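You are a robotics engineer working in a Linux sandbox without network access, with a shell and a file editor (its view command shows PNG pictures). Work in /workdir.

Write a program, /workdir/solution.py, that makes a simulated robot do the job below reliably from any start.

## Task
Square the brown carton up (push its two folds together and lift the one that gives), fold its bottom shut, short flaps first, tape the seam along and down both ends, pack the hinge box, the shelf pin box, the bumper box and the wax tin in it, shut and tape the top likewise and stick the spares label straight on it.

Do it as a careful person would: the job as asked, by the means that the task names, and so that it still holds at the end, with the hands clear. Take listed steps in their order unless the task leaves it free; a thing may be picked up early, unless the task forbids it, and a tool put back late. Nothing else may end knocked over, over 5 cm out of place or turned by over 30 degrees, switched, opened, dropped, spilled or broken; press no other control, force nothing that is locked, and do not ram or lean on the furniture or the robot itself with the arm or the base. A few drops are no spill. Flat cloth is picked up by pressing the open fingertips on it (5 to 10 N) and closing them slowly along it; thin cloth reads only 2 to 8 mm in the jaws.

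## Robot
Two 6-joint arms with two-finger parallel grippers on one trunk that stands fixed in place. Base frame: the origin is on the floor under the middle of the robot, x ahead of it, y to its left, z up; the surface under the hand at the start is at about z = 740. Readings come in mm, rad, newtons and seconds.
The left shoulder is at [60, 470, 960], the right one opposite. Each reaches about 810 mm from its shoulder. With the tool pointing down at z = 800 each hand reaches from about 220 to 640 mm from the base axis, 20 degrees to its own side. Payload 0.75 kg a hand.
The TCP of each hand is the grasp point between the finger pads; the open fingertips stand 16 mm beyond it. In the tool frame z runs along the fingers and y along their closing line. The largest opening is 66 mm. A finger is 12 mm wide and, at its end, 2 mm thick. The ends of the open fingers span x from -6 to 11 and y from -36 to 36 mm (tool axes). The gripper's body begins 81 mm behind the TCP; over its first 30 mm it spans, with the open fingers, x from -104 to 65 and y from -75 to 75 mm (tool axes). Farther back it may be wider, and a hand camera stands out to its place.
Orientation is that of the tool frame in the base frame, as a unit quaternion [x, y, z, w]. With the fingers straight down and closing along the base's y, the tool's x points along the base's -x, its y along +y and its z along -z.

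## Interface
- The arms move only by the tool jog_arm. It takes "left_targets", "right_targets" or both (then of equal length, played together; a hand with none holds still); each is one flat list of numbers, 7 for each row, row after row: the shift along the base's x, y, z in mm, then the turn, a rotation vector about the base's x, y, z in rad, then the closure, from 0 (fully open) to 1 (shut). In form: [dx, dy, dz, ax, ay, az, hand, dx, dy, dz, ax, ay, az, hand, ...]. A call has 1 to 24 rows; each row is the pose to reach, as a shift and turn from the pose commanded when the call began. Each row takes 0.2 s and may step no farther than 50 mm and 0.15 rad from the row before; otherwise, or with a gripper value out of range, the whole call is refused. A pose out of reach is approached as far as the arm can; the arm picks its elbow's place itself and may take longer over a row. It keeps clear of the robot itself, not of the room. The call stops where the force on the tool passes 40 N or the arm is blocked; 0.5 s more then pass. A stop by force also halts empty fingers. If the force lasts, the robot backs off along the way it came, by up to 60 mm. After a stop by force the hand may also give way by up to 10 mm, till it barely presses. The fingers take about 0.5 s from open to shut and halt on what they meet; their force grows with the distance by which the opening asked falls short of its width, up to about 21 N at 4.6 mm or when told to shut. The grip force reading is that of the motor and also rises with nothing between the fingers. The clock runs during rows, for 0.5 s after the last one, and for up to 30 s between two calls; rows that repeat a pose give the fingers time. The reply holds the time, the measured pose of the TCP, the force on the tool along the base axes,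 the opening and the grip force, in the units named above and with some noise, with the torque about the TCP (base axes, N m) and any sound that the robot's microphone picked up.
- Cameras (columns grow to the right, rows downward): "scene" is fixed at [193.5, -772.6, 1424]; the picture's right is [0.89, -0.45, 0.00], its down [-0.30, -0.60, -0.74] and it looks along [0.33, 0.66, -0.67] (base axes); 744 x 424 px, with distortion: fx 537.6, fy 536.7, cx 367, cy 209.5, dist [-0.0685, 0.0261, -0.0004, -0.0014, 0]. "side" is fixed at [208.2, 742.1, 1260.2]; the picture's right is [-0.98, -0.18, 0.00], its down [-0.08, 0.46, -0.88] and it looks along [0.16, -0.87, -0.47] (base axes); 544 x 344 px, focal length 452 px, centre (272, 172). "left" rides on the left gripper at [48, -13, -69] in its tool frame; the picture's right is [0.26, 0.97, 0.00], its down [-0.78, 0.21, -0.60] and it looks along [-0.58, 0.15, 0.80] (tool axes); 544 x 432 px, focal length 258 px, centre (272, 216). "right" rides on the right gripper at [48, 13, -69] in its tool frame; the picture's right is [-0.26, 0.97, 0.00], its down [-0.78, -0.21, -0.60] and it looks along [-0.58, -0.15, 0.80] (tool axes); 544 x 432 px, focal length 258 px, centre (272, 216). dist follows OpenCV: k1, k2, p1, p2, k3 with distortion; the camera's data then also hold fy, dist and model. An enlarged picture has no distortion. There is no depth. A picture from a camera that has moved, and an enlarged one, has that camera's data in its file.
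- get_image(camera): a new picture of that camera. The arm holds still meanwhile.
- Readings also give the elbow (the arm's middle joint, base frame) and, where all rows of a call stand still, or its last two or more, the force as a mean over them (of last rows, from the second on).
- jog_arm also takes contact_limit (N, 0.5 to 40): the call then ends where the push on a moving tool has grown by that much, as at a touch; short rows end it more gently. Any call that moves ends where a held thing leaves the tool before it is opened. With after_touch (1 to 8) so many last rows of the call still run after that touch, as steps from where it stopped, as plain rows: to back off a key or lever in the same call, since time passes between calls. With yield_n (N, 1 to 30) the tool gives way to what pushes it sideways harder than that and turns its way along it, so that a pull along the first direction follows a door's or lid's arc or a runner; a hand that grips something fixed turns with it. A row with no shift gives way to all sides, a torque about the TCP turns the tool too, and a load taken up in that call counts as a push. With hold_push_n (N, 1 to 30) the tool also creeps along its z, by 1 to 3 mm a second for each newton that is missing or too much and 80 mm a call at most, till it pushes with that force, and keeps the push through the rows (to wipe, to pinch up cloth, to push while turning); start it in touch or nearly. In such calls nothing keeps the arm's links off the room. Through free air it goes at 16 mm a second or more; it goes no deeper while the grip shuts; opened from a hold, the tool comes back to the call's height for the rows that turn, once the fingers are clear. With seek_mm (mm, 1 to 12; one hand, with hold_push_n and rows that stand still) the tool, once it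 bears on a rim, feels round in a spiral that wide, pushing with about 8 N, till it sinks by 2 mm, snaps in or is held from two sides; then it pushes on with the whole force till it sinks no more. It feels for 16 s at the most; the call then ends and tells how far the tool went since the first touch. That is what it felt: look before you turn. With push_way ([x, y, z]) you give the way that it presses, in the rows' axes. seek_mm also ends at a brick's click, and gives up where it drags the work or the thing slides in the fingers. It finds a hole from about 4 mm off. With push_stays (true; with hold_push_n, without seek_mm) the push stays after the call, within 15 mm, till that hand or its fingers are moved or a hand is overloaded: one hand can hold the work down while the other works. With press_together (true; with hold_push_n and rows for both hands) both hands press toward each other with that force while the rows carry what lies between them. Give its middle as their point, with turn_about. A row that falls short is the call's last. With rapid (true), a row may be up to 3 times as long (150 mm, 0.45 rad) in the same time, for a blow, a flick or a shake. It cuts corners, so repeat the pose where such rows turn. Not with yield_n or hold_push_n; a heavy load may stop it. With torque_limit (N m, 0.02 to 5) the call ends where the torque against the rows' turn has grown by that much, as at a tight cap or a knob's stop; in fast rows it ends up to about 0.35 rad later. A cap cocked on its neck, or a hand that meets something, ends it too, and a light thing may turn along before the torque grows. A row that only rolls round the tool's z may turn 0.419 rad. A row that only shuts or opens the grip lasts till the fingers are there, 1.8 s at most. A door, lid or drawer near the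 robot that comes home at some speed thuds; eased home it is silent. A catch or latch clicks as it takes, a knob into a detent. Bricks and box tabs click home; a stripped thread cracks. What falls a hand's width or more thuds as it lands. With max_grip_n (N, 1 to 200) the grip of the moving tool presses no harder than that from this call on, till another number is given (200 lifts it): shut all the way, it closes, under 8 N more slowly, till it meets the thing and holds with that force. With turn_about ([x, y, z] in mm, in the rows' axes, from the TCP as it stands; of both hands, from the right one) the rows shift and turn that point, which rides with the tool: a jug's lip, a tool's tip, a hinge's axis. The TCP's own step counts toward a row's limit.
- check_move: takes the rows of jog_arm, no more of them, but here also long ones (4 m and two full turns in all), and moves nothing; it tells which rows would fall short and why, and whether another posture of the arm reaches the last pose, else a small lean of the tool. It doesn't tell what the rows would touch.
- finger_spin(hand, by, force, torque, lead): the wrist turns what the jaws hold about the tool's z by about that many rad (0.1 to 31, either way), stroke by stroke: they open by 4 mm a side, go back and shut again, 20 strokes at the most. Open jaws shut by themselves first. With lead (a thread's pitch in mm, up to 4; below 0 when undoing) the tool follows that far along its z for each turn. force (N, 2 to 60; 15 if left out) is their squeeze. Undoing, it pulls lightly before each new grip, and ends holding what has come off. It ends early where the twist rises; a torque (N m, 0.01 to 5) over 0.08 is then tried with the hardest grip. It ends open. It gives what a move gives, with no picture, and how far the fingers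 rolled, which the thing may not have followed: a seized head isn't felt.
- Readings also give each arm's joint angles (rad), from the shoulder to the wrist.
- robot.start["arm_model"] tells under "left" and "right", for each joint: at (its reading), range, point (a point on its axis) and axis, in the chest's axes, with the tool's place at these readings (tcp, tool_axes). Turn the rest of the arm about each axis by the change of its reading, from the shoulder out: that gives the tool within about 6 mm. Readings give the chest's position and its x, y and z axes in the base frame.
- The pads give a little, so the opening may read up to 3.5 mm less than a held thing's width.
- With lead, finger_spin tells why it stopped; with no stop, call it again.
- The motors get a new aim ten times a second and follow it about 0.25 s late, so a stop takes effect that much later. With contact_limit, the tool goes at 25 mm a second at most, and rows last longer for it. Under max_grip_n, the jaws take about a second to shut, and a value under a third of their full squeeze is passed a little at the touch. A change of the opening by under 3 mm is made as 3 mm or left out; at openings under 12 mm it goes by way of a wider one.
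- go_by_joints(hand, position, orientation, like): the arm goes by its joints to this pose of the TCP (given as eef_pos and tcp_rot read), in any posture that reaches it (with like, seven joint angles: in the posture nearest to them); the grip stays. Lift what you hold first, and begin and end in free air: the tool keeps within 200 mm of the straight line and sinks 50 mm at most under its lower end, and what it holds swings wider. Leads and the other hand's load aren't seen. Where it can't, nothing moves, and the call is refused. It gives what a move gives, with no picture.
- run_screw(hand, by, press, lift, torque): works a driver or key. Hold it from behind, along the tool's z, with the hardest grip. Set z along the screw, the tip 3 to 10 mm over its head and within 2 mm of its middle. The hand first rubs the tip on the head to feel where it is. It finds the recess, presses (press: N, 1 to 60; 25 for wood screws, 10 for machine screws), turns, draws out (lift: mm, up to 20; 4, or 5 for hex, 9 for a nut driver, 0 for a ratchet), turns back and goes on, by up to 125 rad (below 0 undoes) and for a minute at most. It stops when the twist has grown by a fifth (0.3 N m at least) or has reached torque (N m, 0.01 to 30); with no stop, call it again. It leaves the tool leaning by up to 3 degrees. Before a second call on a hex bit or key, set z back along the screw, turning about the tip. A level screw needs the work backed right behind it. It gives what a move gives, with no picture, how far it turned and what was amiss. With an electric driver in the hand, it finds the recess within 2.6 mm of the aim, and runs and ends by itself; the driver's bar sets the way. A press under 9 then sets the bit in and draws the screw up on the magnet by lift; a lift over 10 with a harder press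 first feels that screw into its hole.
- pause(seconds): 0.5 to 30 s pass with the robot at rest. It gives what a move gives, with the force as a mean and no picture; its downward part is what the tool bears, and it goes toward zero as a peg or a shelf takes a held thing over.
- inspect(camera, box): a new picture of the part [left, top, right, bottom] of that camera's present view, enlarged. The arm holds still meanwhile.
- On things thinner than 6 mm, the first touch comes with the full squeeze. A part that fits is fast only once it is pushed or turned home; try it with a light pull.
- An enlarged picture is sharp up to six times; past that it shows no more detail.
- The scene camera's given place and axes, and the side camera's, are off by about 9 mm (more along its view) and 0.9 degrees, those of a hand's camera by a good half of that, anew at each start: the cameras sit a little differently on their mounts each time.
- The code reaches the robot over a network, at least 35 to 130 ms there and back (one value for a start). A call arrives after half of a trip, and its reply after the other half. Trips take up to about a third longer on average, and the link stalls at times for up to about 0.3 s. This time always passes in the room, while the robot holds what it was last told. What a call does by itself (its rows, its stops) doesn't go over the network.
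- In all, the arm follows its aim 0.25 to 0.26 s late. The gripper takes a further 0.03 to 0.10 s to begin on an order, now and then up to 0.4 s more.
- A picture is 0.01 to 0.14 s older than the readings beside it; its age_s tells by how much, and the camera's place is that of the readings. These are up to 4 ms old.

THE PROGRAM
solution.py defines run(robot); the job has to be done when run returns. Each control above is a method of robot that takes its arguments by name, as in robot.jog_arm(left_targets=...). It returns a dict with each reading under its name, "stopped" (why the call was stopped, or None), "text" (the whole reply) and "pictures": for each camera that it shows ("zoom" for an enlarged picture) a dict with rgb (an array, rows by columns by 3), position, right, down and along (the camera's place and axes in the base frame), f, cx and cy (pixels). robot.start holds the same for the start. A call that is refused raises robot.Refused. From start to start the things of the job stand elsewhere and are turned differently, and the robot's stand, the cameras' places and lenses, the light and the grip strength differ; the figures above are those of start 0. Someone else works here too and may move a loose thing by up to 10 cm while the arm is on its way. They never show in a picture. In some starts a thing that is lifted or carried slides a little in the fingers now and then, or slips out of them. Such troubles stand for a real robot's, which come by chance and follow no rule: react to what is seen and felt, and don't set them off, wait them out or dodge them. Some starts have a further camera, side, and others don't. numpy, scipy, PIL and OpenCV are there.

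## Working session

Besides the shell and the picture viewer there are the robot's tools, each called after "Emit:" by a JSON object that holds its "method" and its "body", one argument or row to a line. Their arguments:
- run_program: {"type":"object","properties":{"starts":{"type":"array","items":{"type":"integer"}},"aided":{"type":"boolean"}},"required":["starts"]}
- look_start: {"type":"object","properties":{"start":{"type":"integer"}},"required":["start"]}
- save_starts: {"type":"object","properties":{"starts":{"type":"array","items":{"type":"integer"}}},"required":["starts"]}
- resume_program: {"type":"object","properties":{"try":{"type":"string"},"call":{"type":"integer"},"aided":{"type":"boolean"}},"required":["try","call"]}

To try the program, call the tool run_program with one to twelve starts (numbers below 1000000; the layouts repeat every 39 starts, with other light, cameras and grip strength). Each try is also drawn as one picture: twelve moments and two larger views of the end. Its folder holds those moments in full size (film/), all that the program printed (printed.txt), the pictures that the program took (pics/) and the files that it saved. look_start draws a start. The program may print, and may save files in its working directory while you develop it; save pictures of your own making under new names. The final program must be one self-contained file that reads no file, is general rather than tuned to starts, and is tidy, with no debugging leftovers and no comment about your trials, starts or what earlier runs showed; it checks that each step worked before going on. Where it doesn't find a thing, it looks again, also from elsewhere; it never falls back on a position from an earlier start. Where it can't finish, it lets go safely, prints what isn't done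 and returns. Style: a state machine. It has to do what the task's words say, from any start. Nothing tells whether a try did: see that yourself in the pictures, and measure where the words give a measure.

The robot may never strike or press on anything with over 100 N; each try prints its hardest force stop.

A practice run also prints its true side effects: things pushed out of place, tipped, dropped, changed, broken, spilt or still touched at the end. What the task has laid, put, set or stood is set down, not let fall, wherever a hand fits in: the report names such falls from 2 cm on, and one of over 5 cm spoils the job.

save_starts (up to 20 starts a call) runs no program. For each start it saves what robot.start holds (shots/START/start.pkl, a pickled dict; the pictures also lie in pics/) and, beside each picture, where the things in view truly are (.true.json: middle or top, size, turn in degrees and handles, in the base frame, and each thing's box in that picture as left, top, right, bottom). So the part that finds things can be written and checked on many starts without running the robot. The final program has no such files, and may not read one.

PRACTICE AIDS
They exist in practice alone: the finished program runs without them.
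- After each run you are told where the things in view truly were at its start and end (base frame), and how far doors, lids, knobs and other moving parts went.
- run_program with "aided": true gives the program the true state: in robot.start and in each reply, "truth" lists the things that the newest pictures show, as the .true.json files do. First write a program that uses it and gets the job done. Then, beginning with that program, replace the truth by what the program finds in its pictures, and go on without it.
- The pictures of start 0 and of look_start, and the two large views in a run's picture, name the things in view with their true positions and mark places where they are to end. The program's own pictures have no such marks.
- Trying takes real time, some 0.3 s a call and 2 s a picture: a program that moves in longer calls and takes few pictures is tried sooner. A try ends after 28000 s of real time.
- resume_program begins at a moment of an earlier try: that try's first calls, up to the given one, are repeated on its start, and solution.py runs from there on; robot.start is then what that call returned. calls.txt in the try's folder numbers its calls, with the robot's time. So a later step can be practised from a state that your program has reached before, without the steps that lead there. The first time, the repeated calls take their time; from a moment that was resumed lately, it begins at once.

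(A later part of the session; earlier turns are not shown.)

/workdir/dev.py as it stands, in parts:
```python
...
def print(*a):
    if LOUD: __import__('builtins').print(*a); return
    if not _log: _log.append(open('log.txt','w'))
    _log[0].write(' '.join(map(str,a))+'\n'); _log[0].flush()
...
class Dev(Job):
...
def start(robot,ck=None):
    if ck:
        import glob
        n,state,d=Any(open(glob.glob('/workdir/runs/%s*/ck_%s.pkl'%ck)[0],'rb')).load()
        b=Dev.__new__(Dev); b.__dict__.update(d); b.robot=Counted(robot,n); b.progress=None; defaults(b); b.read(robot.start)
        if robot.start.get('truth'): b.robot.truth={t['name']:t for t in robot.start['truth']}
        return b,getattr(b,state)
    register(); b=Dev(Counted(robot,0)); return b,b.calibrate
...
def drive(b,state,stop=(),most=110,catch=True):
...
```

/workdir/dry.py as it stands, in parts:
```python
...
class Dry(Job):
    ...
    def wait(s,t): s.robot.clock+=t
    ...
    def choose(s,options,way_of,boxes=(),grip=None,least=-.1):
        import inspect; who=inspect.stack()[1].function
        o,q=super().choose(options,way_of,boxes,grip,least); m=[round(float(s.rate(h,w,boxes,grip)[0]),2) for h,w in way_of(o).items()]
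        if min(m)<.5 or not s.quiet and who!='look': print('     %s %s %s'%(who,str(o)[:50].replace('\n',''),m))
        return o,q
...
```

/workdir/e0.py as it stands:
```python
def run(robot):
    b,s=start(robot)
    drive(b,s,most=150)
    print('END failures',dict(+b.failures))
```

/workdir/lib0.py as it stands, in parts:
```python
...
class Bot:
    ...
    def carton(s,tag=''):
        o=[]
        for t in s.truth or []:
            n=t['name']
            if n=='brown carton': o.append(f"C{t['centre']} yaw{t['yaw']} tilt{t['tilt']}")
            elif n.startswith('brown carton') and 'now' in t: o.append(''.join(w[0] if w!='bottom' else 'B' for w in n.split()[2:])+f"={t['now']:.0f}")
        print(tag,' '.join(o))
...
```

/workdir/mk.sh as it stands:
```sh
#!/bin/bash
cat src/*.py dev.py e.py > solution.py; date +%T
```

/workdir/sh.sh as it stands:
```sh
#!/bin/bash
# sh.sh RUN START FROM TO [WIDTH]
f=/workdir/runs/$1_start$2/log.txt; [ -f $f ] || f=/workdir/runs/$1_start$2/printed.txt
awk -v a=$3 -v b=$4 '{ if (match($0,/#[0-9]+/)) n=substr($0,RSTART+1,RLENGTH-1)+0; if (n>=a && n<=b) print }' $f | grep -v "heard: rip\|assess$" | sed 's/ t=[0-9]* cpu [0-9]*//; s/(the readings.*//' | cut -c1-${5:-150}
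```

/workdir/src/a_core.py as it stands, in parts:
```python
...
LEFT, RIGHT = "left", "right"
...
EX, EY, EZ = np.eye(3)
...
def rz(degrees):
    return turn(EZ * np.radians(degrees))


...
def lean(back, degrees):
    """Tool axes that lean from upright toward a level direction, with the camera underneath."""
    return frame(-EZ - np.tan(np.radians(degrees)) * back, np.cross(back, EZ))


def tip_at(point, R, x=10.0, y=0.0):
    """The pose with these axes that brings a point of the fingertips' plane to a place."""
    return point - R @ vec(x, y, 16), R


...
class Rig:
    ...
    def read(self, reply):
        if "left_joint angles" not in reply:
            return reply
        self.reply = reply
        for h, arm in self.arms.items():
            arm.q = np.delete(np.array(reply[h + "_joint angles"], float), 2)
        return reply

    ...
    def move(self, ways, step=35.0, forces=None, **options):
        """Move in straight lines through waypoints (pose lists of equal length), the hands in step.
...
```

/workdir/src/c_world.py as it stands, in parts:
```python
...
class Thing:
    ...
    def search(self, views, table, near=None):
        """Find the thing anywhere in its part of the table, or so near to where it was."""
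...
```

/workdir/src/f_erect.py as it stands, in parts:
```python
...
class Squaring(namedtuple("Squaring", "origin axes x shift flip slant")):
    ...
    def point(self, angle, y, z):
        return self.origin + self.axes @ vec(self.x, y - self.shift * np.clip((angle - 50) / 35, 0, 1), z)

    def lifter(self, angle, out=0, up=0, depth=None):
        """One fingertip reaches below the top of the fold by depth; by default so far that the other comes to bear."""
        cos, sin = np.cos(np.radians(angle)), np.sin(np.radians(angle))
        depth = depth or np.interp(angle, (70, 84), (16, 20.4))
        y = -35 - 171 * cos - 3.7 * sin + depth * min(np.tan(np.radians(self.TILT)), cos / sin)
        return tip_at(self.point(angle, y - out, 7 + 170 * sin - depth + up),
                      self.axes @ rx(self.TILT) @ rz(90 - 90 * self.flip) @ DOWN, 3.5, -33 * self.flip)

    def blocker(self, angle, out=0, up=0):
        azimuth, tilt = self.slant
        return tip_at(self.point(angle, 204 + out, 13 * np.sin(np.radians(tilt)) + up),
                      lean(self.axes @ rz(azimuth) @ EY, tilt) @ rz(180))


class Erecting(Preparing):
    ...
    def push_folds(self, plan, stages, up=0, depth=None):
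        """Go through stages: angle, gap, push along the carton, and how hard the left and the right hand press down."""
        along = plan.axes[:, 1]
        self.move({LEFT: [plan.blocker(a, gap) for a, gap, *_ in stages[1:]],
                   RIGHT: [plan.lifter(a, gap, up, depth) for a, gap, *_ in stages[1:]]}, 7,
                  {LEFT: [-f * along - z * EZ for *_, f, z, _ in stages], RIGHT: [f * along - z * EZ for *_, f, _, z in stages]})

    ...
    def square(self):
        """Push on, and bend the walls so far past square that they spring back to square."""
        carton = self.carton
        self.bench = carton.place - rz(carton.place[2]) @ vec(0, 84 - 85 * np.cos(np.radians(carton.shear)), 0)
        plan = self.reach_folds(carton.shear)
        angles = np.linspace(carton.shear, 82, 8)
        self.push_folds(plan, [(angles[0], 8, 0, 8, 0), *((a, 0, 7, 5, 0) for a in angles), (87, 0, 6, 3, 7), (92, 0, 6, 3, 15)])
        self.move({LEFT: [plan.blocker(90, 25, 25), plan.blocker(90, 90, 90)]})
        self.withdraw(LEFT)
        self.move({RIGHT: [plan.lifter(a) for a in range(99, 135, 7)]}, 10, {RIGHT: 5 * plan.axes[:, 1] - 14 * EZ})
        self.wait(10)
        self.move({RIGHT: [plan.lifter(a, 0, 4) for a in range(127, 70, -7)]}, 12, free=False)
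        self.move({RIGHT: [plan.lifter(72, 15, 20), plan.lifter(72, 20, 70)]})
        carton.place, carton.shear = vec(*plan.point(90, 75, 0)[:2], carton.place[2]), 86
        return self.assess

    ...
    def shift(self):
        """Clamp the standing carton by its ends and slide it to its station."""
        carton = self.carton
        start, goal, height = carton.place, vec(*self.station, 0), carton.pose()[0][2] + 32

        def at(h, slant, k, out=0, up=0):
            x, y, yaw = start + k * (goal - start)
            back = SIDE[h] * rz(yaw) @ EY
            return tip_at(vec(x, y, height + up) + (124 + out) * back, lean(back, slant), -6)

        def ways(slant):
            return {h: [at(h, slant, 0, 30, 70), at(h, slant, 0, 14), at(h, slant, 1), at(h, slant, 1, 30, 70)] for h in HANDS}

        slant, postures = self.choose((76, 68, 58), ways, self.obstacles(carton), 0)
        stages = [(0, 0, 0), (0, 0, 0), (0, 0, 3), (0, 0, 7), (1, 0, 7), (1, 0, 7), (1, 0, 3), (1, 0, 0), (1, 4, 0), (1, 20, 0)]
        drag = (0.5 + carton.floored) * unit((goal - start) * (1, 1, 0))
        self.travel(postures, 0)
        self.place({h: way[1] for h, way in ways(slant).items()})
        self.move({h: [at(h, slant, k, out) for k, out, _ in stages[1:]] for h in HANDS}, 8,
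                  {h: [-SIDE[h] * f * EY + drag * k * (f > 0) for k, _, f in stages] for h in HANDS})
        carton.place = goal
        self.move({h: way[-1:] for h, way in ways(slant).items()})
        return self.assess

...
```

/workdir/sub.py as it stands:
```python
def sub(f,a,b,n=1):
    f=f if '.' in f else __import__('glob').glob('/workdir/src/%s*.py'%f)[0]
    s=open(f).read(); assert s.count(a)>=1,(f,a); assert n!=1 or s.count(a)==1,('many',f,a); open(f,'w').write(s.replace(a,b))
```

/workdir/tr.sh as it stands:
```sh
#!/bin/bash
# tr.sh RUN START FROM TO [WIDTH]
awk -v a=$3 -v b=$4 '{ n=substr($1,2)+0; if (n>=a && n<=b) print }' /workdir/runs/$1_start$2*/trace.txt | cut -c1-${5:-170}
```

```bash
cd /workdir; ./sh.sh 117 53 96 200 190 | head -60; ./tr.sh 117 53 104 190 175 | grep -E "crack|square" | sed 's/ [~]*\(hinge\|wax\|shelf\|bumpe\).*//' | cut -c1-160
```

```text
== #96 crack
  #111 seen [ 419.5 -306.6   13.5] sh 15 [0. 0.] [0. 0.] [0.99] | true c[420, -307, 765] y13.7 lw=14
== #111 square
  #127 seen [ 388.2 -187.9   12. ] sh 26 [0. 0.] [0. 0.] [1.01] | true c[388, -187, 780] y12.4 lw=25
== #127 square
  #132 STOP stopped in row 10 (left hand): the force on the tool passed its limit at 40 N 
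square: stopped in row 10 (left hand): the force on the tool passed its limit at 40 N 
== #132 recover
  #141 seen [ 397.7 -221.9   11. ] sh 28 [0. 0.] [0. 0.] [1.03] | true c[398, -222, 782] y11.4 lw=26
== #141 square
  #157 seen [ 396.9 -204.     9.5] sh 29 [0. 0.] [0. 0.] [1.0] | true c[396, -204, 784] y9.7 lw=28
== #157 square
  #162 STOP stopped in row 5 (left hand): the force on the tool passed its limit at 40 N 
square: stopped in row 5 (left hand): the force on the tool passed its limit at 40 N 
== #162 recover
  #171 seen [ 398.9 -211.5    9. ] sh 29 [0. 0.] [0. 0.] [1.04] | true c[399, -210, 784] y9.0 lw=28
== #171 square
  #188 seen [ 403.9 -217.4    9. ] sh 93 [0. 0.] [0. 0.] [1.0] | true c[402, -218, 829] y9.7 lw=92
== #188 stand
#104 crack l[359,-98,756] e[0,3,0] F[-6,21,14] o0 r[455,-485,773] e[0,3,-2] F[9,-18,-4] o66 c[421, -306, 748] y14.0 lw=2
#105 crack l[360,-99,757] e[1,2,1] F[-2,11,10] o0 r[450,-464,854] e[-1,3,1] F[5,-10,0] o66 c[418, -296, 788] y13.6 lw=31
#106 crack l[360,-100,756] e[2,-2,0] F[-5,14,8] o0 r[446,-442,885] e[-8,38,53] F[0,-6,7] o66 c[416, -286, 804] y13.8 lw=44
#107 crack l[359,-99,756] e[1,-2,1] F[6,-10,-1] o0 r[452,-479,831] e[-2,2,-1] F[-6,1,1] o66 c[420, -307, 765] y13.7 lw=14
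#108 crack l[352,-78,809] e[-2,2,-7] F[1,-2,-3] o0 r[454,-497,889] e[-2,1,-2] F[1,-1,-4] o66 c[420, -307, 765] y13.7 lw=14
#112 square l[355,-92,813] e[-2,-2,7] F[-5,9,3] o0 r[457,-487,850] e[1,-1,-1] F[-6,1,1] o66 c[420, -307, 765] y13.7 lw=14
#113 square l[356,-89,760] e[-2,0,-2] F[-5,8,2] o0 r[455,-485,800] e[-1,1,0] F[1,-1,2] o66 c[420, -307, 765] y13.7 lw=14
#114 square l[357,-90,761] e[0,-1,-1] F[3,-4,-2] o0 c[420, -307, 765] y13.7 lw=14
#115 square l[357,-88,756] e[0,1,0] F[-2,4,9] o0 c[420, -307, 765] y13.7 lw=14
#116 square l[360,-95,756] e[1,2,0] F[-5,14,6] o0 r[435,-398,901] e[20,-81,-21] F[6,-4,0] o66 c[410, -264, 819] y13.6 lw=61
#117 square l[360,-96,756] e[1,1,1] F[-2,10,5] o0 r[417,-331,923] e[2,-14,1] F[4,-15,9] o66 c[400, -231, 830] y12.6 lw=89
#118 square l[339,-6,840] e[1,4,-5] F[2,-4,-1] o0 c[388, -187, 780] y12.4 lw=25
#119 square l[339,-6,841] e[0,0,1] F[3,-5,-3] o0 c[388, -187, 780] y12.4 lw=25
#120 square l[341,-6,972] e[2,0,1] F[0,0,-3] o0 c[388, -187, 780] y12.4 lw=25
#121 square r[381,-217,868] e[-12,8,-7] F[2,-1,2] o66 c[388, -187, 780] y12.4 lw=25
#122 square r[380,-217,866] F[0,-1,2] o66 c[388, -187, 780] y12.4 lw=25
#123 square r[429,-373,922] e[1,-2,1] F[-6,1,0] o66 c[388, -187, 780] y12.4 lw=25
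#124 square r[432,-389,988] e[0,-1,1] F[0,0,-3] o66 c[388, -187, 780] y12.4 lw=25
#128 square l[335,25,809] e[2,0,3] F[-2,6,1] o0 r[420,-364,882] e[1,-1,1] F[1,0,2] o66 c[388, -187, 780] y12.4 lw=25
#129 square l[331,26,761] e[-1,1,-1] F[-1,3,3] o0 r[419,-362,832] e[0,2,0] F[2,0,3] o66 c[388, -187, 780] y12.4 lw=25
#130 square l[332,25,757] e[-1,-1,1] F[-1,6,13] o0 c[388, -187, 780] y12.4 lw=25
#131 square l[345,-50,757] e[-14,50,1] F[-4,13,6] o0 r[406,-316,917] e[-4,5,-5] F[0,-3,-1] o66 c[388, -200, 827] y12.6 lw=76
#132 square l[360,-92,756] e[1,8,1] F[2,-1,0] o0 r[414,-336,923] e[4,-15,1] F[4,-2,1] o66 c[400, -232, 829] y11.6 lw=86
#142 square l[348,-7,809] e[2,1,3] F[0,-1,2] o0 r[424,-397,884] e[-1,0,-1] F[-5,-1,0] o66 c[398, -222, 782] y11.4 lw=26
#143 square l[348,-7,808] e[2,1,2] F[0,0,2] o0 r[425,-397,884] e[0,0,-1] F[-6,-1,0] o66 c[398, -222, 782] y11.4 lw=26
#144 square l[347,-8,761] e[0,1,-1] F[-3,6,2] o0 r[425,-396,835] e[0,1,0] F[2,0,3] o66 c[398, -222, 782] y11.4 lw=26
#145 square l[346,-8,757] e[0,1,1] F[-5,10,11] o0 c[398, -222, 782] y11.4 lw=26
#146 square l[354,-88,757] e[-11,16,1] F[-3,12,4] o0 r[411,-333,921] e[0,-6,0] F[0,-3,-2] o66 c[396, -227, 828] y11.9 lw=84
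#147 square l[366,-103,756] e[1,2,0] F[-8,24,5] o0 r[416,-340,923] e[4,-13,1] F[4,-14,8] o66 c[404, -239, 829] y10.6 lw=88
#148 square l[348,-15,841] e[0,2,-5] F[4,-7,-4] o0 c[392, -178, 812] y9.5 lw=54
#149 square l[348,-15,842] e[0,0,1] F[4,-7,-3] o0 c[396, -204, 784] y9.7 lw=28
#150 square l[349,-14,970] e[1,1,-2] F[1,0,-4] o0 c[396, -204, 784] y9.7 lw=28
#151 square r[383,-227,867] e[-10,7,-7] F[1,1,2] o66 c[396, -204, 784] y9.7 lw=28
#152 square r[382,-228,864] F[0,0,2] o66 c[396, -204, 784] y9.7 lw=28
#153 square r[415,-347,921] e[0,-1,0] F[1,0,4] o66 c[396, -204, 784] y9.7 lw=28
#154 square r[420,-366,985] e[1,0,-2] F[0,1,-4] o66 c[396, -204, 784] y9.7 lw=28
#158 square l[351,10,811] e[0,0,6] F[-3,6,2] o0 r[420,-380,887] e[0,-1,-2] F[1,-1,2] o66 c[396, -204, 784] y9.7 lw=28
#159 square l[351,8,762] e[0,-2,0] F[-4,6,3] o0 r[420,-379,839] e[1,0,1] F[1,0,2] o66 c[396, -204, 784] y9.7 lw=28
#160 square l[351,7,756] e[0,-2,0] F[-5,5,12] o0 c[396, -204, 784] y9.7 lw=28
#161 square l[362,-75,756] e[-5,12,1] F[-6,16,8] o0 r[407,-318,922] e[-1,-8,1] F[0,-4,-1] o66 c[396, -213, 830] y9.7 lw=86
#162 square l[364,-81,757] e[-3,6,1] F[2,-2,0] o0 r[411,-326,923] e[3,-16,1] F[2,-2,1] o66 c[400, -223, 829] y9.5 lw=87
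#172 square l[357,3,807] e[2,1,2] F[1,0,2] o0 r[419,-387,887] e[-1,0,-2] F[-1,-1,2] o66 c[399, -210, 784] y9.0 lw=28
#173 square l[357,4,807] e[2,1,1] F[0,0,2] o0 r[419,-387,887] e[-1,0,-2] F[-1,-1,2] o66 c[399, -210, 784] y9.0 lw=28
#174 square l[357,2,763] e[3,0,1] F[-4,4,4] o0 r[421,-386,841] e[1,1,2] F[1,0,3] o66 c[399, -210, 784] y9.0 lw=28
#175 square l[355,2,761] e[0,0,-1] F[-1,1,2] o0 r[418,-387,838] e[-2,-1,-1] F[-5,0,3] o66 c[399, -210, 784] y9.0 lw=28
#176 square l[353,3,756] e[-2,0,1] F[-2,6,14] o0 c[399, -210, 784] y9.0 lw=28
#177 square l[361,-81,756] e[-9,13,0] F[-8,20,8] o0 r[412,-325,923] e[3,-7,1] F[-1,-3,-2] o66 c[398, -220, 830] y10.9 lw=86
#178 square l[367,-91,756] e[-3,4,1] F[-12,29,11] o0 r[413,-328,922] e[4,-10,0] F[-5,-15,10] o66 c[403, -231, 830] y9.9 lw=92
#179 square l[353,-3,840] e[-3,3,-6] F[5,-6,-3] o0 c[400, -218, 828] y9.9 lw=99
#180 square l[353,-3,840] e[0,0,0] F[2,-5,-3] o0 c[400, -218, 828] y9.9 lw=99
#181 square l[356,-4,970] e[3,-1,0] F[1,0,-3] o0 c[400, -218, 828] y9.9 lw=99
#182 square r[393,-219,875] e[-2,6,1] F[-4,-7,11] o66 c[392, -162, 804] y9.7 lw=135
#183 square r[393,-218,875] F[-4,-5,11] o66 c[392, -162, 804] y9.7 lw=135
#184 square r[415,-337,922] e[2,0,1] F[-1,1,3] o66 c[402, -216, 828] y9.7 lw=93
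#185 square r[417,-358,986] e[2,-2,-1] F[-1,-1,-4] o66 c[402, -218, 829] y9.7 lw=92
```

```bash
cd /workdir; cat > t8.py <<'E'
import glob,re,sys
for f in sorted(sum((glob.glob('runs/%s*/trace.txt'%a) for a in sys.argv[1:]),[])):
    L=open(f).read().split('\n'); lw=lambda l:(re.search(r'lw=(-?\d+)',l) or [0,'?'])[1]; G=lambda l,h:re.search(' '+h+r'\[.*?\] (.*?F\[.*?\])',l)[1]; c=lambda l:(re.search(r'c\[-?\d+, (-?\d+)',l) or [0,'0'])[1]
    for i,l in enumerate(L[:-5]):
        if ' square l[' in l and re.search(r' r\[\d+,-?\d+,9',l) and ' square l[' in L[i+1] and ' r[' not in L[i+1]:
            print(f[5:17],l.split()[0],'L',G(l,'l'),'R',G(l,'r'),'lw',*[lw(x) for x in L[i-1:i+7]],'dy',int(c(L[i+1]))-int(c(l)),(re.search(r' y(-?[\d.]+)',l) or [0,''])[1])
E
python3 t8.py 116 117; python3 dry.py 117_start53/111 assess; python3 dry.py 117_start53/127 assess
```

```text
116_start40/ #140 L e[-5,1,1] F[-9,28,9] R e[1,-10,0] F[-7,-18,14] lw 66 89 94 94 94 135 135 93 dy 8 0.9
116_start42/ #151 L e[1,0,1] F[-5,16,7] R e[5,-14,2] F[0,-15,10] lw 61 90 95 95 96 135 135 90 dy 19 14.5
116_start44/ #121 L e[1,2,1] F[-2,12,7] R e[1,-13,2] F[-11,-22,16] lw 61 89 97 97 97 135 135 91 dy 12 1.7
116_start45/ #125 L e[-13,-6,0] F[-6,16,1] R e[-3,-2,-7] F[-4,-7,1] lw 66 112 107 107 106 135 135 93 dy 10 -12.4
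116_start47/ #144 L e[-10,-7,1] F[-6,15,5] R e[-4,-3,-7] F[-6,-8,0] lw 73 112 108 107 107 135 135 89 dy 11 -12.3
116_start49/ #130 L e[-3,-1,-1] F[-9,22,6] R e[0,-10,0] F[-8,-16,15] lw 65 90 98 98 98 135 135 93 dy 12 2.1
116_start50/ #91 L e[0,3,0] F[-8,24,8] R e[2,-10,1] F[-9,-21,18] lw 72 88 94 94 95 135 135 94 dy 8 3.5
116_start51/ #111 L e[0,7,0] F[-15,25,11] R e[-1,-9,0] F[-8,-16,13] lw 67 87 94 94 94 135 135 91 dy 11 0.7
116_start52/ #104 L e[1,-3,1] F[0,11,7] R e[-1,-4,2] F[-11,-20,15] lw 60 93 96 96 96 135 135 87 dy 6 -11.6
116_start56/ #208 L e[-3,1,1] F[-6,19,8] R e[1,-11,1] F[-11,-20,14] lw 74 90 96 97 97 135 135 93 dy 9 -9.2
116_start69/ #124 L e[-9,-2,1] F[-3,14,4] R e[2,-2,0] F[-10,-12,18] lw 62 94 98 98 98 135 135 97 dy 5 -6.8
116_start72/ #137 L e[1,0,0] F[-3,13,4] R e[4,-13,1] F[-4,-18,13] lw 61 90 98 98 98 135 135 91 dy 16 8.5
117_start108 #117 L e[-6,2,-1] F[-12,31,9] R e[1,-7,2] F[-10,-17,17] lw 64 91 96 96 96 135 135 93 dy 6 -8.3
117_start46/ #91 L e[1,0,0] F[-5,14,4] R e[3,-11,2] F[-9,-22,15] lw 61 90 98 98 98 135 135 91 dy 12 9.0
117_start48/ #89 L e[-1,-2,0] F[-1,8,6] R e[2,-7,-2] F[-2,-10,8] lw 72 103 108 108 108 135 135 90 dy 4 -1.9
117_start53/ #117 L e[1,1,1] F[-2,10,5] R e[2,-14,1] F[4,-15,9] lw 61 89 25 25 25 25 25 25 dy 44 12.6
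117_start53/ #147 L e[1,2,0] F[-8,24,5] R e[4,-13,1] F[4,-14,8] lw 84 88 54 28 28 28 28 28 dy 61 10.6
117_start53/ #178 L e[-3,4,1] F[-12,29,11] R e[4,-10,0] F[-5,-15,10] lw 86 92 99 99 99 135 135 93 dy 13 9.9
117_start54/ #97 L e[-5,-1,0] F[-5,14,5] R e[1,-6,0] F[-4,-12,12] lw 70 95 100 100 100 135 135 88 dy 8 -0.9
117_start55/ #144 L e[0,0,-1] F[-2,12,4] R e[2,-13,3] F[-10,-21,17] lw 61 90 97 97 97 135 135 91 dy 11 -2.6
117_start58/ #194 L e[-13,-9,-2] F[-7,14,4] R e[0,-2,-3] F[-6,-10,9] lw 74 101 104 104 104 135 135 92 dy 9 -4.9
117_start59/ #108 L e[-1,0,0] F[-3,11,9] R e[3,-5,0] F[-1,-12,11] lw 60 94 100 100 100 135 135 90 dy 8 9.7
117_start60/ #128 L e[-5,4,0] F[-12,27,10] R e[2,-12,0] F[-8,-17,15] lw 68 88 96 96 96 135 135 93 dy 12 5.0
117_start83/ #123 L e[-11,-6,0] F[-5,15,4] R e[-2,4,-1] F[-4,-4,5] lw 66 98 99 99 100 135 135 93 dy 2 3.5
117_start84/ #108 L e[-6,1,0] F[-8,22,11] R e[-1,-6,0] F[-11,-17,13] lw 66 92 96 96 96 135 135 93 dy 7 -11.6
===== 117_start53/111
   square t=0
     square 0.96 (-10, 0, 1, (0, 25))
===== 117_start53/127
   square t=0
     square 0.97 (-10, 120, 1, (0, 25))
```

```bash
cd /workdir; python3 - <<'E'
exec(open('/workdir/sub.py').read())
sub('f_','np.clip((angle - 50) / 35, 0, 1)','np.clip((angle - 66) / 20, 0, 1)')
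sub('f_','''        azimuth, tilt = self.slant
        return tip_at(self.point(angle, 204 + out, 13 * np.sin(np.radians(tilt)) + up),
                      lean(self.axes @ rz(azimuth) @ EY, tilt) @ rz(180))
''','''        """Once the wall is steep, the fingertips leave the table and the hand leans away from it."""
        (azimuth, tilt), steep = self.slant, np.interp(angle, (62, 82), (0, 1))
        return tip_at(self.point(angle, 204 + out, 13 * np.sin(np.radians(tilt)) + up + 22 * steep),
                      lean(self.axes @ rz(azimuth) @ EY, tilt + steep * (36 - tilt)) @ rz(180))
''')
sub('f_','''        angles = np.linspace(carton.shear, 82, 8)
        self.push_folds(plan, [(angles[0], 8, 0, 8, 0), *((a, 0, 7, 5, 0) for a in angles), (87, 0, 6, 3, 7), (92, 0, 6, 3, 15)])
''','''        stages = [(a, 0, 7, 5 * (a < 60), 0) for a in np.linspace(carton.shear, 82, 10)]
        self.push_folds(plan, [(carton.shear, 8, 0, 8, 0), *stages, (87, 0, 7, 0, 5), (92, 0, 6, 0, 10), (97, 0, 6, 0, 16)])
''')
sub('f_','for a in range(99, 135, 7)]}, 10,','for a in range(106, 135, 7)]}, 10,')
E
cat > e.py <<'E'
def run(robot):
    b,s=start(robot,('117_start53',127)); Dev.SPLIT={'square':5}
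    drive(b,s,stop=('stand',),most=6)
E
./mk.sh; python3 dry.py 117_start53/127 assess; grep -n "plan.blocker(90" src/f_erect.py
```

```text
18:58:43
===== 117_start53/127
   square t=0
     square 0.97 (-10, 120, 1, (0, 25))
137:                way = [plan.blocker(0, 8, 50), plan.blocker(0, 8), plan.blocker(90), plan.blocker(90, 90, 90)]
194:        self.move({LEFT: [plan.blocker(90, 25, 25), plan.blocker(90, 90, 90)]})
```

Emit:
{"method": "resume_program", "body": {
  "try": "117_start53",
  "call": 127,
  "aided": true
}}

```text
start 53: the program ran to its end; ended at 313 s after 33 calls; force stops 0; side effects: none; picture: runs/118_start53/film.png
truly, at the start (base frame, mm): brown carton middle [397.0, -249.0, 742.0], turned -76.0 degrees; hinge box middle [302.0, 23.0, 760.0], turned -82.0 degrees; brown carton inside top [354.0, -260.0, 828.0], turned -76.0 degrees; shelf pin box middle [412.0, -44.0, 755.0], turned 69.0 degrees; bumper box middle [301.0, 164.0, 752.0], turned -135.0 degrees; wax tin middle [399.0, 145.0, 757.0], turned -25.0 degrees; spares label middle [513.0, 92.0, 815.0], turned -59.0 degrees; label feeder middle [535.0, 105.0, 777.0], turned -59.0 degrees; brown carton left bottom flap middle [301.0, -237.0, 749.0], turned to 0.0 degrees (shut 90.0, open 0.0); brown carton left wall middle [389.0, -215.0, 749.0], turned to 2.0 degrees (shut 90.0, open 0.0); brown carton front bottom flap middle [306.0, -272.0, 742.0], turned to 0.0 degrees (shut 90.0, open 0.0); brown carton left top flap middle [476.0, -194.0, 749.0], turned to 0.0 degrees (shut 90.0, open 0.0); brown carton front top flap middle [488.0, -227.0, 742.0], turned to 0.0 degrees (shut 90.0, open 0.0); brown carton back bottom flap middle [346.0, -437.0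, 752.0], turned to 0.0 degrees (shut 90.0, open 0.0); brown carton back wall middle [437.0, -414.0, 752.0], turned to 178.0 degrees (shut 90.0, open 0.0); brown carton right bottom flap middle [358.0, -470.0, 745.0], turned to -0.0 degrees (shut 90.0, open 0.0)
truly, at the end (base frame, mm): brown carton middle [394.0, -226.0, 742.0], turned -77.0 degrees; hinge box middle [380.0, 232.0, 760.0], turned 180.0 degrees; brown carton inside top [350.0, -236.0, 828.0], turned -77.0 degrees; shelf pin box middle [492.0, 218.0, 755.0], turned 60.0 degrees; bumper box middle [301.0, 164.0, 752.0], turned -135.0 degrees; wax tin middle [399.0, 145.0, 757.0], turned -25.0 degrees; spares label middle [513.0, 92.0, 815.0], turned -59.0 degrees; brown carton left wall middle [365.0, -101.0, 828.0], turned to 93.8 degrees (shut 90.0, open 0.0); brown carton back wall middle [391.0, -215.0, 915.0], turned to 86.2 degrees (shut 90.0, open 0.0); brown carton left bottom flap middle [277.0, -121.0, 828.0], turned to 0.0 degrees (shut 90.0, open 0.0); brown carton left top flap middle [453.0, -81.0, 828.0], turned to 0.0 degrees (shut 90.0, open 0.0); brown carton right bottom flap middle [332.0, -359.0, 828.0], turned to -0.0 degrees (shut 90.0, open 0.0); brown carton back bottom flap middle [300.0, -235.0, 915.0], turned to 0.1 degrees (shut 90.0, open 0.0); brown carton back top flap middle [482.0, -194.0, 915.0], turned to 0.1 degrees (shut 90.0, open 0.0); brown carton right wall middle [419.0, -339.0, 829.0], turned to 93.8 degrees (shut 90.0, open 0.0); brown carton right top flap middle [507.0, -319.0, 828.0], turned to -0.0 degrees (shut 90.0, open 0.0)
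truly, parts that move: brown carton left bottom flap turns from 90 (shut) to 0 (open) degrees: 0 at the start, 0 to 0 on the way, 0 at the end; brown carton left wall turns from 90 (shut) to 0 (open) degrees: 2 at the start, 2 to 135 on the way, 93.8 at the end; brown carton front bottom flap turns from 90 (shut) to 0 (open) degrees: 0 at the start, 0 to 0.1 on the way, 0.1 at the end; brown carton left top flap turns from 90 (shut) to 0 (open) degrees: 0 at the start, 0 to 0 on the way, 0 at the end; brown carton front top flap turns from 90 (shut) to 0 (open) degrees: 0 at the start, 0 to 0.1 on the way, 0.1 at the end; brown carton back bottom flap turns from 90 (shut) to 0 (open) degrees: 0 at the start, 0 to 0.1 on the way, 0.1 at the end; brown carton back wall turns from 90 (shut) to 0 (open) degrees: 178 at the start, 45 to 178 on the way, 86.2 at the end; brown carton right bottom flap turns from 90 (shut) to 0 (open) degrees: -0 at the start, -0 to -0 on the way, -0 at the end
```

```bash
cd /workdir; ./tr.sh 118 53 128 170 175 | grep -E "square" | sed 's/ [~]*\(hinge\|wax\|shelf\|bumpe\).*//' | cut -c1-160;  ./sh.sh 117 53 188 900 190 | grep -B2 -A2 "== .* shift" | grep -E "seen|shift"
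```

```text
#128 square l[335,6,875] e[0,0,5] F[-4,5,1] o0 r[407,-408,988] e[2,0,-1] F[0,-1,3] o66 c[388, -187, 780] y12.4 lw=25
#129 square l[335,25,810] e[3,0,5] F[-2,5,1] o0 r[420,-365,883] e[1,-1,1] F[0,0,2] o66 c[388, -187, 780] y12.4 lw=25
#130 square l[335,25,810] e[3,0,5] F[-2,4,2] o0 r[420,-365,882] e[1,-1,1] F[1,-1,2] o66 c[388, -187, 780] y12.4 lw=25
#131 square l[329,25,760] e[-3,-1,-2] F[-3,3,3] o0 r[420,-363,832] e[1,0,1] F[1,1,2] o66 c[388, -187, 780] y12.4 lw=25
#132 square l[334,27,760] e[2,2,-2] F[0,0,-2] o0 c[388, -187, 780] y12.4 lw=25
#133 square l[333,25,760] e[0,0,-1] F[2,-3,-4] o0 c[388, -187, 780] y12.4 lw=25
#134 square l[333,26,757] e[0,1,1] F[-1,3,7] o0 c[388, -187, 780] y12.4 lw=25
#135 square l[329,19,756] e[-5,1,0] F[-5,12,6] o0 r[414,-339,847] e[-1,5,-1] F[1,-5,-2] o66 c[385, -177, 792] y12.9 lw=34
#136 square l[329,19,756] e[-5,1,0] F[-4,14,5] o0 r[409,-319,873] e[-2,6,1] F[0,-6,0] o66 c[382, -168, 804] y12.6 lw=45
#137 square l[330,18,757] e[-5,1,1] F[-4,11,4] o0 r[403,-295,894] e[-3,8,2] F[1,-4,-1] o66 c[380, -156, 816] y12.6 lw=57
#138 square l[328,16,756] e[-6,-1,-1] F[4,-1,-4] o0 r[397,-267,911] e[-4,11,2] F[0,-4,0] o66 c[376, -143, 824] y12.8 lw=69
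#139 square l[335,-14,770] e[-5,-5,6] F[-5,9,4] o0 r[397,-273,918] e[-5,13,2] F[2,-1,0] o66 c[378, -160, 826] y13.3 lw=78
#140 square l[340,-43,774] e[-7,-5,6] F[-4,10,3] o0 r[401,-290,921] e[-5,13,1] F[6,1,2] o66 c[382, -182, 828] y13.5 lw=83
#141 square l[346,-74,780] e[-7,-5,6] F[-5,10,4] o0 r[403,-307,922] e[-6,12,1] F[4,-1,0] o66 c[387, -207, 829] y13.3 lw=89
#142 square l[351,-103,781] e[-8,-5,7] F[-4,10,3] o0 r[406,-321,922] e[-7,13,0] F[3,0,1] o66 c[391, -230, 828] y13.8 lw=96
#143 square l[356,-101,781] e[-3,-3,6] F[-5,13,3] o0 r[407,-314,920] e[0,-6,0] F[-6,-14,15] o66 c[394, -226, 828] y13.0 lw=99
#144 square l[339,-11,864] e[-1,-1,0] F[4,-7,-2] o0 c[390, -216, 826] y13.1 lw=106
#145 square l[338,-10,863] e[-3,0,-2] F[4,-5,-3] o0 c[390, -216, 826] y13.1 lw=106
#146 square l[339,-9,864] e[1,0,1] F[3,-6,-3] o0 c[390, -215, 826] y13.0 lw=106
#147 square l[339,-10,958] e[1,0,1] F[1,0,-3] o0 c[390, -215, 826] y13.0 lw=106
#148 square l[340,-11,994] e[1,-1,0] F[1,-1,-4] o0 c[390, -215, 826] y13.0 lw=106
#149 square r[392,-261,902] e[-7,8,-6] F[-1,-2,2] o66 c[384, -192, 819] y13.1 lw=118
#150 square r[383,-226,876] e[-9,8,-5] F[0,-3,6] o66 c[380, -170, 804] y12.8 lw=135
#151 square r[383,-226,875] e[-7,2,0] F[-3,-8,19] o66 c[380, -170, 804] y12.9 lw=135
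#152 square r[384,-225,875] F[-3,-6,19] o66 c[380, -170, 804] y12.8 lw=135
#153 square r[396,-262,906] e[-1,-1,-2] F[-1,1,-4] o66 c[386, -192, 820] y13.1 lw=116
#154 square r[406,-302,923] e[0,1,-1] F[3,2,-2] o66 c[391, -214, 828] y12.8 lw=99
#155 square r[408,-322,923] e[-2,-1,-2] F[-1,-1,2] o66 c[392, -222, 828] y13.1 lw=94
#156 square r[402,-288,918] e[-1,0,-3] F[-5,-4,0] o66 c[389, -205, 826] y12.8 lw=104
#157 square r[407,-310,984] e[0,0,-3] F[0,0,-4] o66 c[392, -220, 828] y12.8 lw=94
  #665 seen [ 375.  -156.     4.5] sh 90 [90. 90.] [90. 90.] [1.11, 0.63] | true c[374, -154, 792] y5.0 btf=90 ftf=90 lBf=90 ltf=93 lw=92 rBf=90 rtf=93
== #665 shift
  #673 seen [ 370.  -155.     2.2] sh 90 [90. 90.] [90. 90.] [1.11] | true c[368, -153, 792] y2.8 btf=90 ftf=90 lBf=90 ltf=93 lw=92 rBf=90 rtf=93
== #673 shift
  #681 seen [ 369.5 -154.     2. ] sh 90 [90. 90.] [90. 90.] [1.11] | true c[368, -152, 792] y2.8 btf=90 ftf=90 lBf=90 ltf=93 lw=92 rBf=90 rtf=93
== #681 shift
  #688 seen [ 370.  -154.5    2. ] sh 90 [90. 90.] [90. 90.] [1.11] | true c[368, -153, 792] y2.8 btf=90 ftf=90 lBf=90 ltf=93 lw=92 rBf=90 rtf=93
  #746 seen [ 369.5 -155.5    2.5] sh 90 [90. 90.] [90. 90.] [1.09] | true c[368, -152, 792] y2.8 btf=90 ftf=90 lBf=90 ltf=93 lw=92 rBf=90 rtf=93
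== #746 shift
  #753 seen [ 368. -155.    2.] sh 90 [90. 90.] [90. 90.] [1.1] | true c[366, -152, 792] y2.6 btf=90 ftf=90 lBf=90 ltf=93 lw=92 rBf=90 rtf=93
== #753 shift
  #761 seen [ 367. -154.    2.] sh 90 [90. 90.] [90. 90.] [1.14] | true c[366, -152, 792] y2.6 btf=90 ftf=90 lBf=90 ltf=93 lw=92 rBf=90 rtf=93
== #761 shift
  #768 seen [ 367.  -153.5    2. ] sh 90 [90. 90.] [90. 90.] [1.14] | true c[366, -152, 792] y2.8 btf=90 ftf=90 lBf=90 ltf=93 lw=92 rBf=90 rtf=93
```

```bash
cd /workdir; python3 - <<'E'
exec(open('/workdir/sub.py').read())
sub('f_','''        self.wait(10)
        self.move({RIGHT: [plan.lifter(a, 0, 4)''','''        self.wait(10)
        plan = plan._replace(origin=plan.origin - plan.shift * plan.axes[:, 1], shift=0)
        self.move({RIGHT: [plan.lifter(a, 0, 4)''')
E
./tr.sh 117 53 665 681 175 | grep -E "shift" | sed 's/ btf.*//' | cut -c1-160; grep -h -B1 -A2 "== .* shift" runs/11[67]*/log.txt | grep -v "taped\|^--\|assess" | sed 's/ sh 90.*true/ true/; s/ [a-zB]*f=.*//' | grep -A1 shift | grep -v "^--" | paste - - | cut -c1-100 | head -40; grep -h "station" runs/117_start53*/log.txt
```

```text
#666 shift l[361,13,898] e[-1,-1,0] F[0,-1,2] o66 r[388,-324,898] e[0,2,0] F[1,1,3] o66 c[374, -154, 792] y5.0
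#667 shift l[366,-1,831] e[3,1,3] F[-2,4,3] o66 r[387,-311,826] e[0,-1,-2] F[-4,-1,2] o66 c[374, -154, 792] y5.0
#668 shift l[363,-3,829] e[0,-1,1] F[-4,5,2] o66 r[389,-310,827] e[2,0,-1] F[5,-1,-4] o66 c[374, -154, 792] y5.0
#669 shift l[348,7,821] e[-2,1,-7] F[4,-5,-4] o66 r[350,-316,829] e[0,0,1] F[2,0,-3] o66 c[368, -153, 792] y2.8
#670 shift l[349,17,893] e[-1,1,-5] F[3,-5,-4] o66 r[348,-325,898] e[-2,1,0] F[-1,0,-4] o66 c[368, -153, 792] y2.8
#674 shift l[362,16,900] e[-1,1,2] F[0,-1,3] o66 r[376,-323,899] e[-1,2,1] F[2,1,3] o66 c[368, -153, 792] y2.8
#675 shift l[363,0,829] e[-1,0,1] F[-3,5,3] o66 r[375,-312,827] e[-1,-3,-1] F[-4,-1,3] o66 c[368, -153, 792] y2.8
#676 shift r[377,-309,827] e[1,1,-1] F[-2,0,-4] o66 c[368, -153, 792] y2.8
#677 shift l[350,5,823] e[0,-1,-5] F[4,-5,-4] o66 r[349,-315,829] e[-1,0,1] F[1,2,-3] o66 c[368, -152, 792] y2.8
#678 shift l[351,15,893] e[1,-1,-5] F[4,-5,-4] o66 r[350,-326,899] e[0,0,1] F[0,0,-6] o66 c[368, -152, 792] y2.8
== #313 t=597 cpu 48 shift	  #744 seen [ 323. -156.    8.] true c[321, -156, 792] y8.0
== #744 t=1399 cpu 87 shift	  #275 seen [ 331. -150.    0.] sh 93 [90. 90.] [90. 90.] [1.43, 0.91] |
== #275 t=534 cpu 52 shift	  #711 seen [ 322.  -155.5    3.8] true c[324, -156, 792] y3.1
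== #711 t=1343 cpu 93 shift	  #241 seen [ 333.5 -147.5    0. ] true c[330, -148, 876] y-0.2
== #241 t=470 cpu 50 shift	  #264 seen [ 360.5 -150.    -0.5] sh 93 [90. 90.] [90. 90.] [1.55, 0.87]
== #264 t=517 cpu 61 shift	  #713 seen [ 404.  -166.    14.5] true c[404, -166, 792] y14.0
== #713 t=1336 cpu 99 shift	  #213 seen [ 332.5 -150.     1. ] sh 91 [90. 90.] [90. 90.] [1.53, 0.86
== #213 t=437 cpu 42 shift	  #588 seen [ 373.5 -156.     5.5] true c[376, -152, 792] y5.9
== #588 t=1123 cpu 78 shift	  #597 seen [ 367.  -153.5    2. ] true c[368, -150, 793] y2.3
== #597 t=1140 cpu 78 shift	  #656 seen [ 366.5 -153.5    2.2] true c[368, -150, 792] y2.1
== #656 t=1245 cpu 82 shift	  #225 seen [ 359. -150.    1.] sh 92 [90. 90.] [90. 90.] [1.37, 0.91] |
== #225 t=453 cpu 46 shift	  #610 seen [ 407. -161.   12.] true c[404, -162, 792] y11.8
== #610 t=1185 cpu 81 shift	  #780 seen [ 330. -156.    2.] true c[332, -156, 792] y1.4
== #780 t=1462 cpu 88 shift	  #684 seen [ 322.  -154.     1.5] true c[316, -155, 792] y1.9
== #684 t=1279 cpu 93 shift	  #776 seen [ 321.  -158.     2.5] true c[315, -158, 792] y2.8
== #776 t=1444 cpu 99 shift	  #651 seen [ 371.5 -159.5    5. ] true c[372, -159, 792] y5.4
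== #651 t=1203 cpu 86 shift	  #657 seen [ 372. -156.    4.] true c[366, -157, 792] y5.0
== #657 t=1251 cpu 90 shift	  #207 seen [ 357.  -149.5   -0.5] sh 92 [90. 90.] [90. 90.] [1.36, 0.91
== #207 t=421 cpu 39 shift	  #602 seen [ 346.  -150.5   10.2] true c[348, -151, 792] y9.7
== #602 t=1146 cpu 70 shift	  #607 seen [ 322.  -154.     5.5] true c[318, -156, 792] y4.7
== #607 t=1173 cpu 67 shift	  #665 seen [ 375.  -156.     4.5] true c[374, -154, 792] y5.0
== #665 t=1282 cpu 77 shift	  #673 seen [ 370.  -155.     2.2] true c[368, -153, 792] y2.8
== #673 t=1297 cpu 77 shift	  #681 seen [ 369.5 -154.     2. ] true c[368, -152, 792] y2.8
== #681 t=1311 cpu 78 shift	  #746 seen [ 369.5 -155.5    2.5] true c[368, -152, 792] y2.8
== #746 t=1427 cpu 82 shift	  #753 seen [ 368. -155.    2.] true c[366, -152, 792] y2.6
== #753 t=1440 cpu 82 shift	  #761 seen [ 367. -154.    2.] true c[366, -152, 792] y2.6
== #761 t=1454 cpu 83 shift	  #221 seen [ 322.  -149.5    2. ] sh 91 [90. 90.] [90. 90.] [1.39, 0.92
== #221 t=449 cpu 40 shift	  #607 seen [ 322.5 -155.     3. ] true c[324, -158, 792] y2.4
== #607 t=1151 cpu 72 shift	  #263 seen [ 330. -151.   -1.] sh 93 [90. 90.] [90. 90.] [1.38, 0.91] |
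== #263 t=512 cpu 44 shift	  #315 seen [ 362.  -148.    -0.5] sh 91 [90. 90.] [90. 90.] [1.55, 0.89]
== #315 t=608 cpu 47 shift	  #224 seen [ 333.5 -150.     0. ] sh 93 [90. 90.] [90. 90.] [1.4, 0.91] 
== #224 t=459 cpu 40 shift	  #754 seen [ 321.  -156.     3.2] true c[319, -160, 792] y2.8
== #754 t=1408 cpu 75 shift	  #527 seen [ 333. -150.    0.] sh 93 [90. 90.] [89. 90.] [1.78, 0.9] | 
== #527 t=992 cpu 70 shift	  #599 seen [ 332. -152.    0.] sh 92 [90. 90.] [89. 90.] [1.73, 0.9] | t
== #599 t=1128 cpu 79 shift	  #736 seen [ 330.  -151.     0.5] sh 93 [90. 90.] [89. 90.] [1.74, 0.9]
== #736 t=1385 cpu 96 shift	  #808 seen [ 331.  -150.    -1.5] sh 92 [90. 90.] [88. 90.] [1.79, 0.9]
== #808 t=1522 cpu 104 shift	END failures {}
   station [ 350. -150.] bench [ 417.5 -320.1   13.5]
```

```bash
cd /workdir; python3 - <<'E'
exec(open('/workdir/sub.py').read())
sub('f_','self.choose((76, 68, 58), ways','self.choose((80, 76, 68, 58), ways')
sub('f_','''        stages = [(0, 0, 0), (0, 0, 0), (0, 0, 3), (0, 0, 7), (1, 0, 7), (1, 0, 7), (1, 0, 3), (1, 0, 0), (1, 4, 0), (1, 20, 0)]
''','''        clamp = 7 + 2 * carton.floored
        stages = [(0, 0, 0), (0, 0, 0), (0, 0, 3), (0, 0, clamp), (1, 0, clamp), (1, 0, clamp), (1, 0, 3), (1, 0, 0), (1, 4, 0), (1, 20, 0)]
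''')
E
python3 dry.py 0,1,7,9,17,31 -q 2>&1 | cut -c1-140; cp e0.py e.py; ./mk.sh; rm -rf bak/src_119; cp -r src bak/src_119
```

```text
===== 0
     flat [ 463. -180.    0.] move [0. 0. 0.] station [ 383. -150.]
     square 0.23 (-25, 30, 1, (35, 25))
     square 0.21 (-10, 30, 1, (35, 25))
     pack shelf pin box 0.95 [0.5, 0.31, 0.5, 0.31, 0.48] pitch 17
The carton is packed, taped and labelled; the label is 0 degrees off the seam.
===== 1
     flat [ 361. -284.   -0.] move [0. 0. 0.] station [ 350. -150.]
     square 0.97 (-10, 30, 1, (0, 25))
     square 0.96 (-10, 30, 1, (0, 25))
     pack shelf pin box 0.94 [0.48, 0.32, 0.48, 0.32, 0.49] pitch 30
The carton is packed, taped and labelled; the label is 0 degrees off the seam.
===== 7
     flat [ 399. -187.    9.] move [0. 0. 0.] station [ 379. -150.]
     square 0.90 (-10, 0, 1, (0, 25))
     square 0.87 (-10, 0, 1, (0, 25))
     pack shelf pin box 0.95 [0.5, 0.31, 0.5, 0.31, 0.48] pitch 17
The carton is packed, taped and labelled; the label is 0 degrees off the seam.
===== 9
     flat [ 371. -140.   -2.] move [0. 0. 0.] station [ 350. -150.]
     square 0.96 (-10, 0, 1, (0, 25))
     square 0.96 (-10, 0, 1, (0, 25))
     pack shelf pin box 0.91 [0.5, 0.31, 0.5, 0.31, 0.48] pitch 0
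The carton is packed, taped and labelled; the label is 0 degrees off the seam.
===== 17
     flat [ 387. -220.  -23.] move [ 0. 15. 15.] station [ 350. -150.]
     square 0.97 (-10, 0, 1, (0, 25))
     square 0.96 (-10, 0, 1, (0, 25))
     pack shelf pin box 0.96 [0.5, 0.31, 0.5, 0.31, 0.48] pitch 0
The carton is packed, taped and labelled; the label is 0 degrees off the seam.
===== 31
     flat [ 485. -316.   -3.] move [-60.  30.   0.] station [ 350. -150.]
     square 0.91 (-25, 60, 1, (20, 25))
     square 0.83 (-25, 60, 1, (20, 25))
     pack shelf pin box 0.96 [0.5, 0.31, 0.5, 0.31, 0.48] pitch 0
The carton is packed, taped and labelled; the label is 0 degrees off the seam.
19:06:45
```

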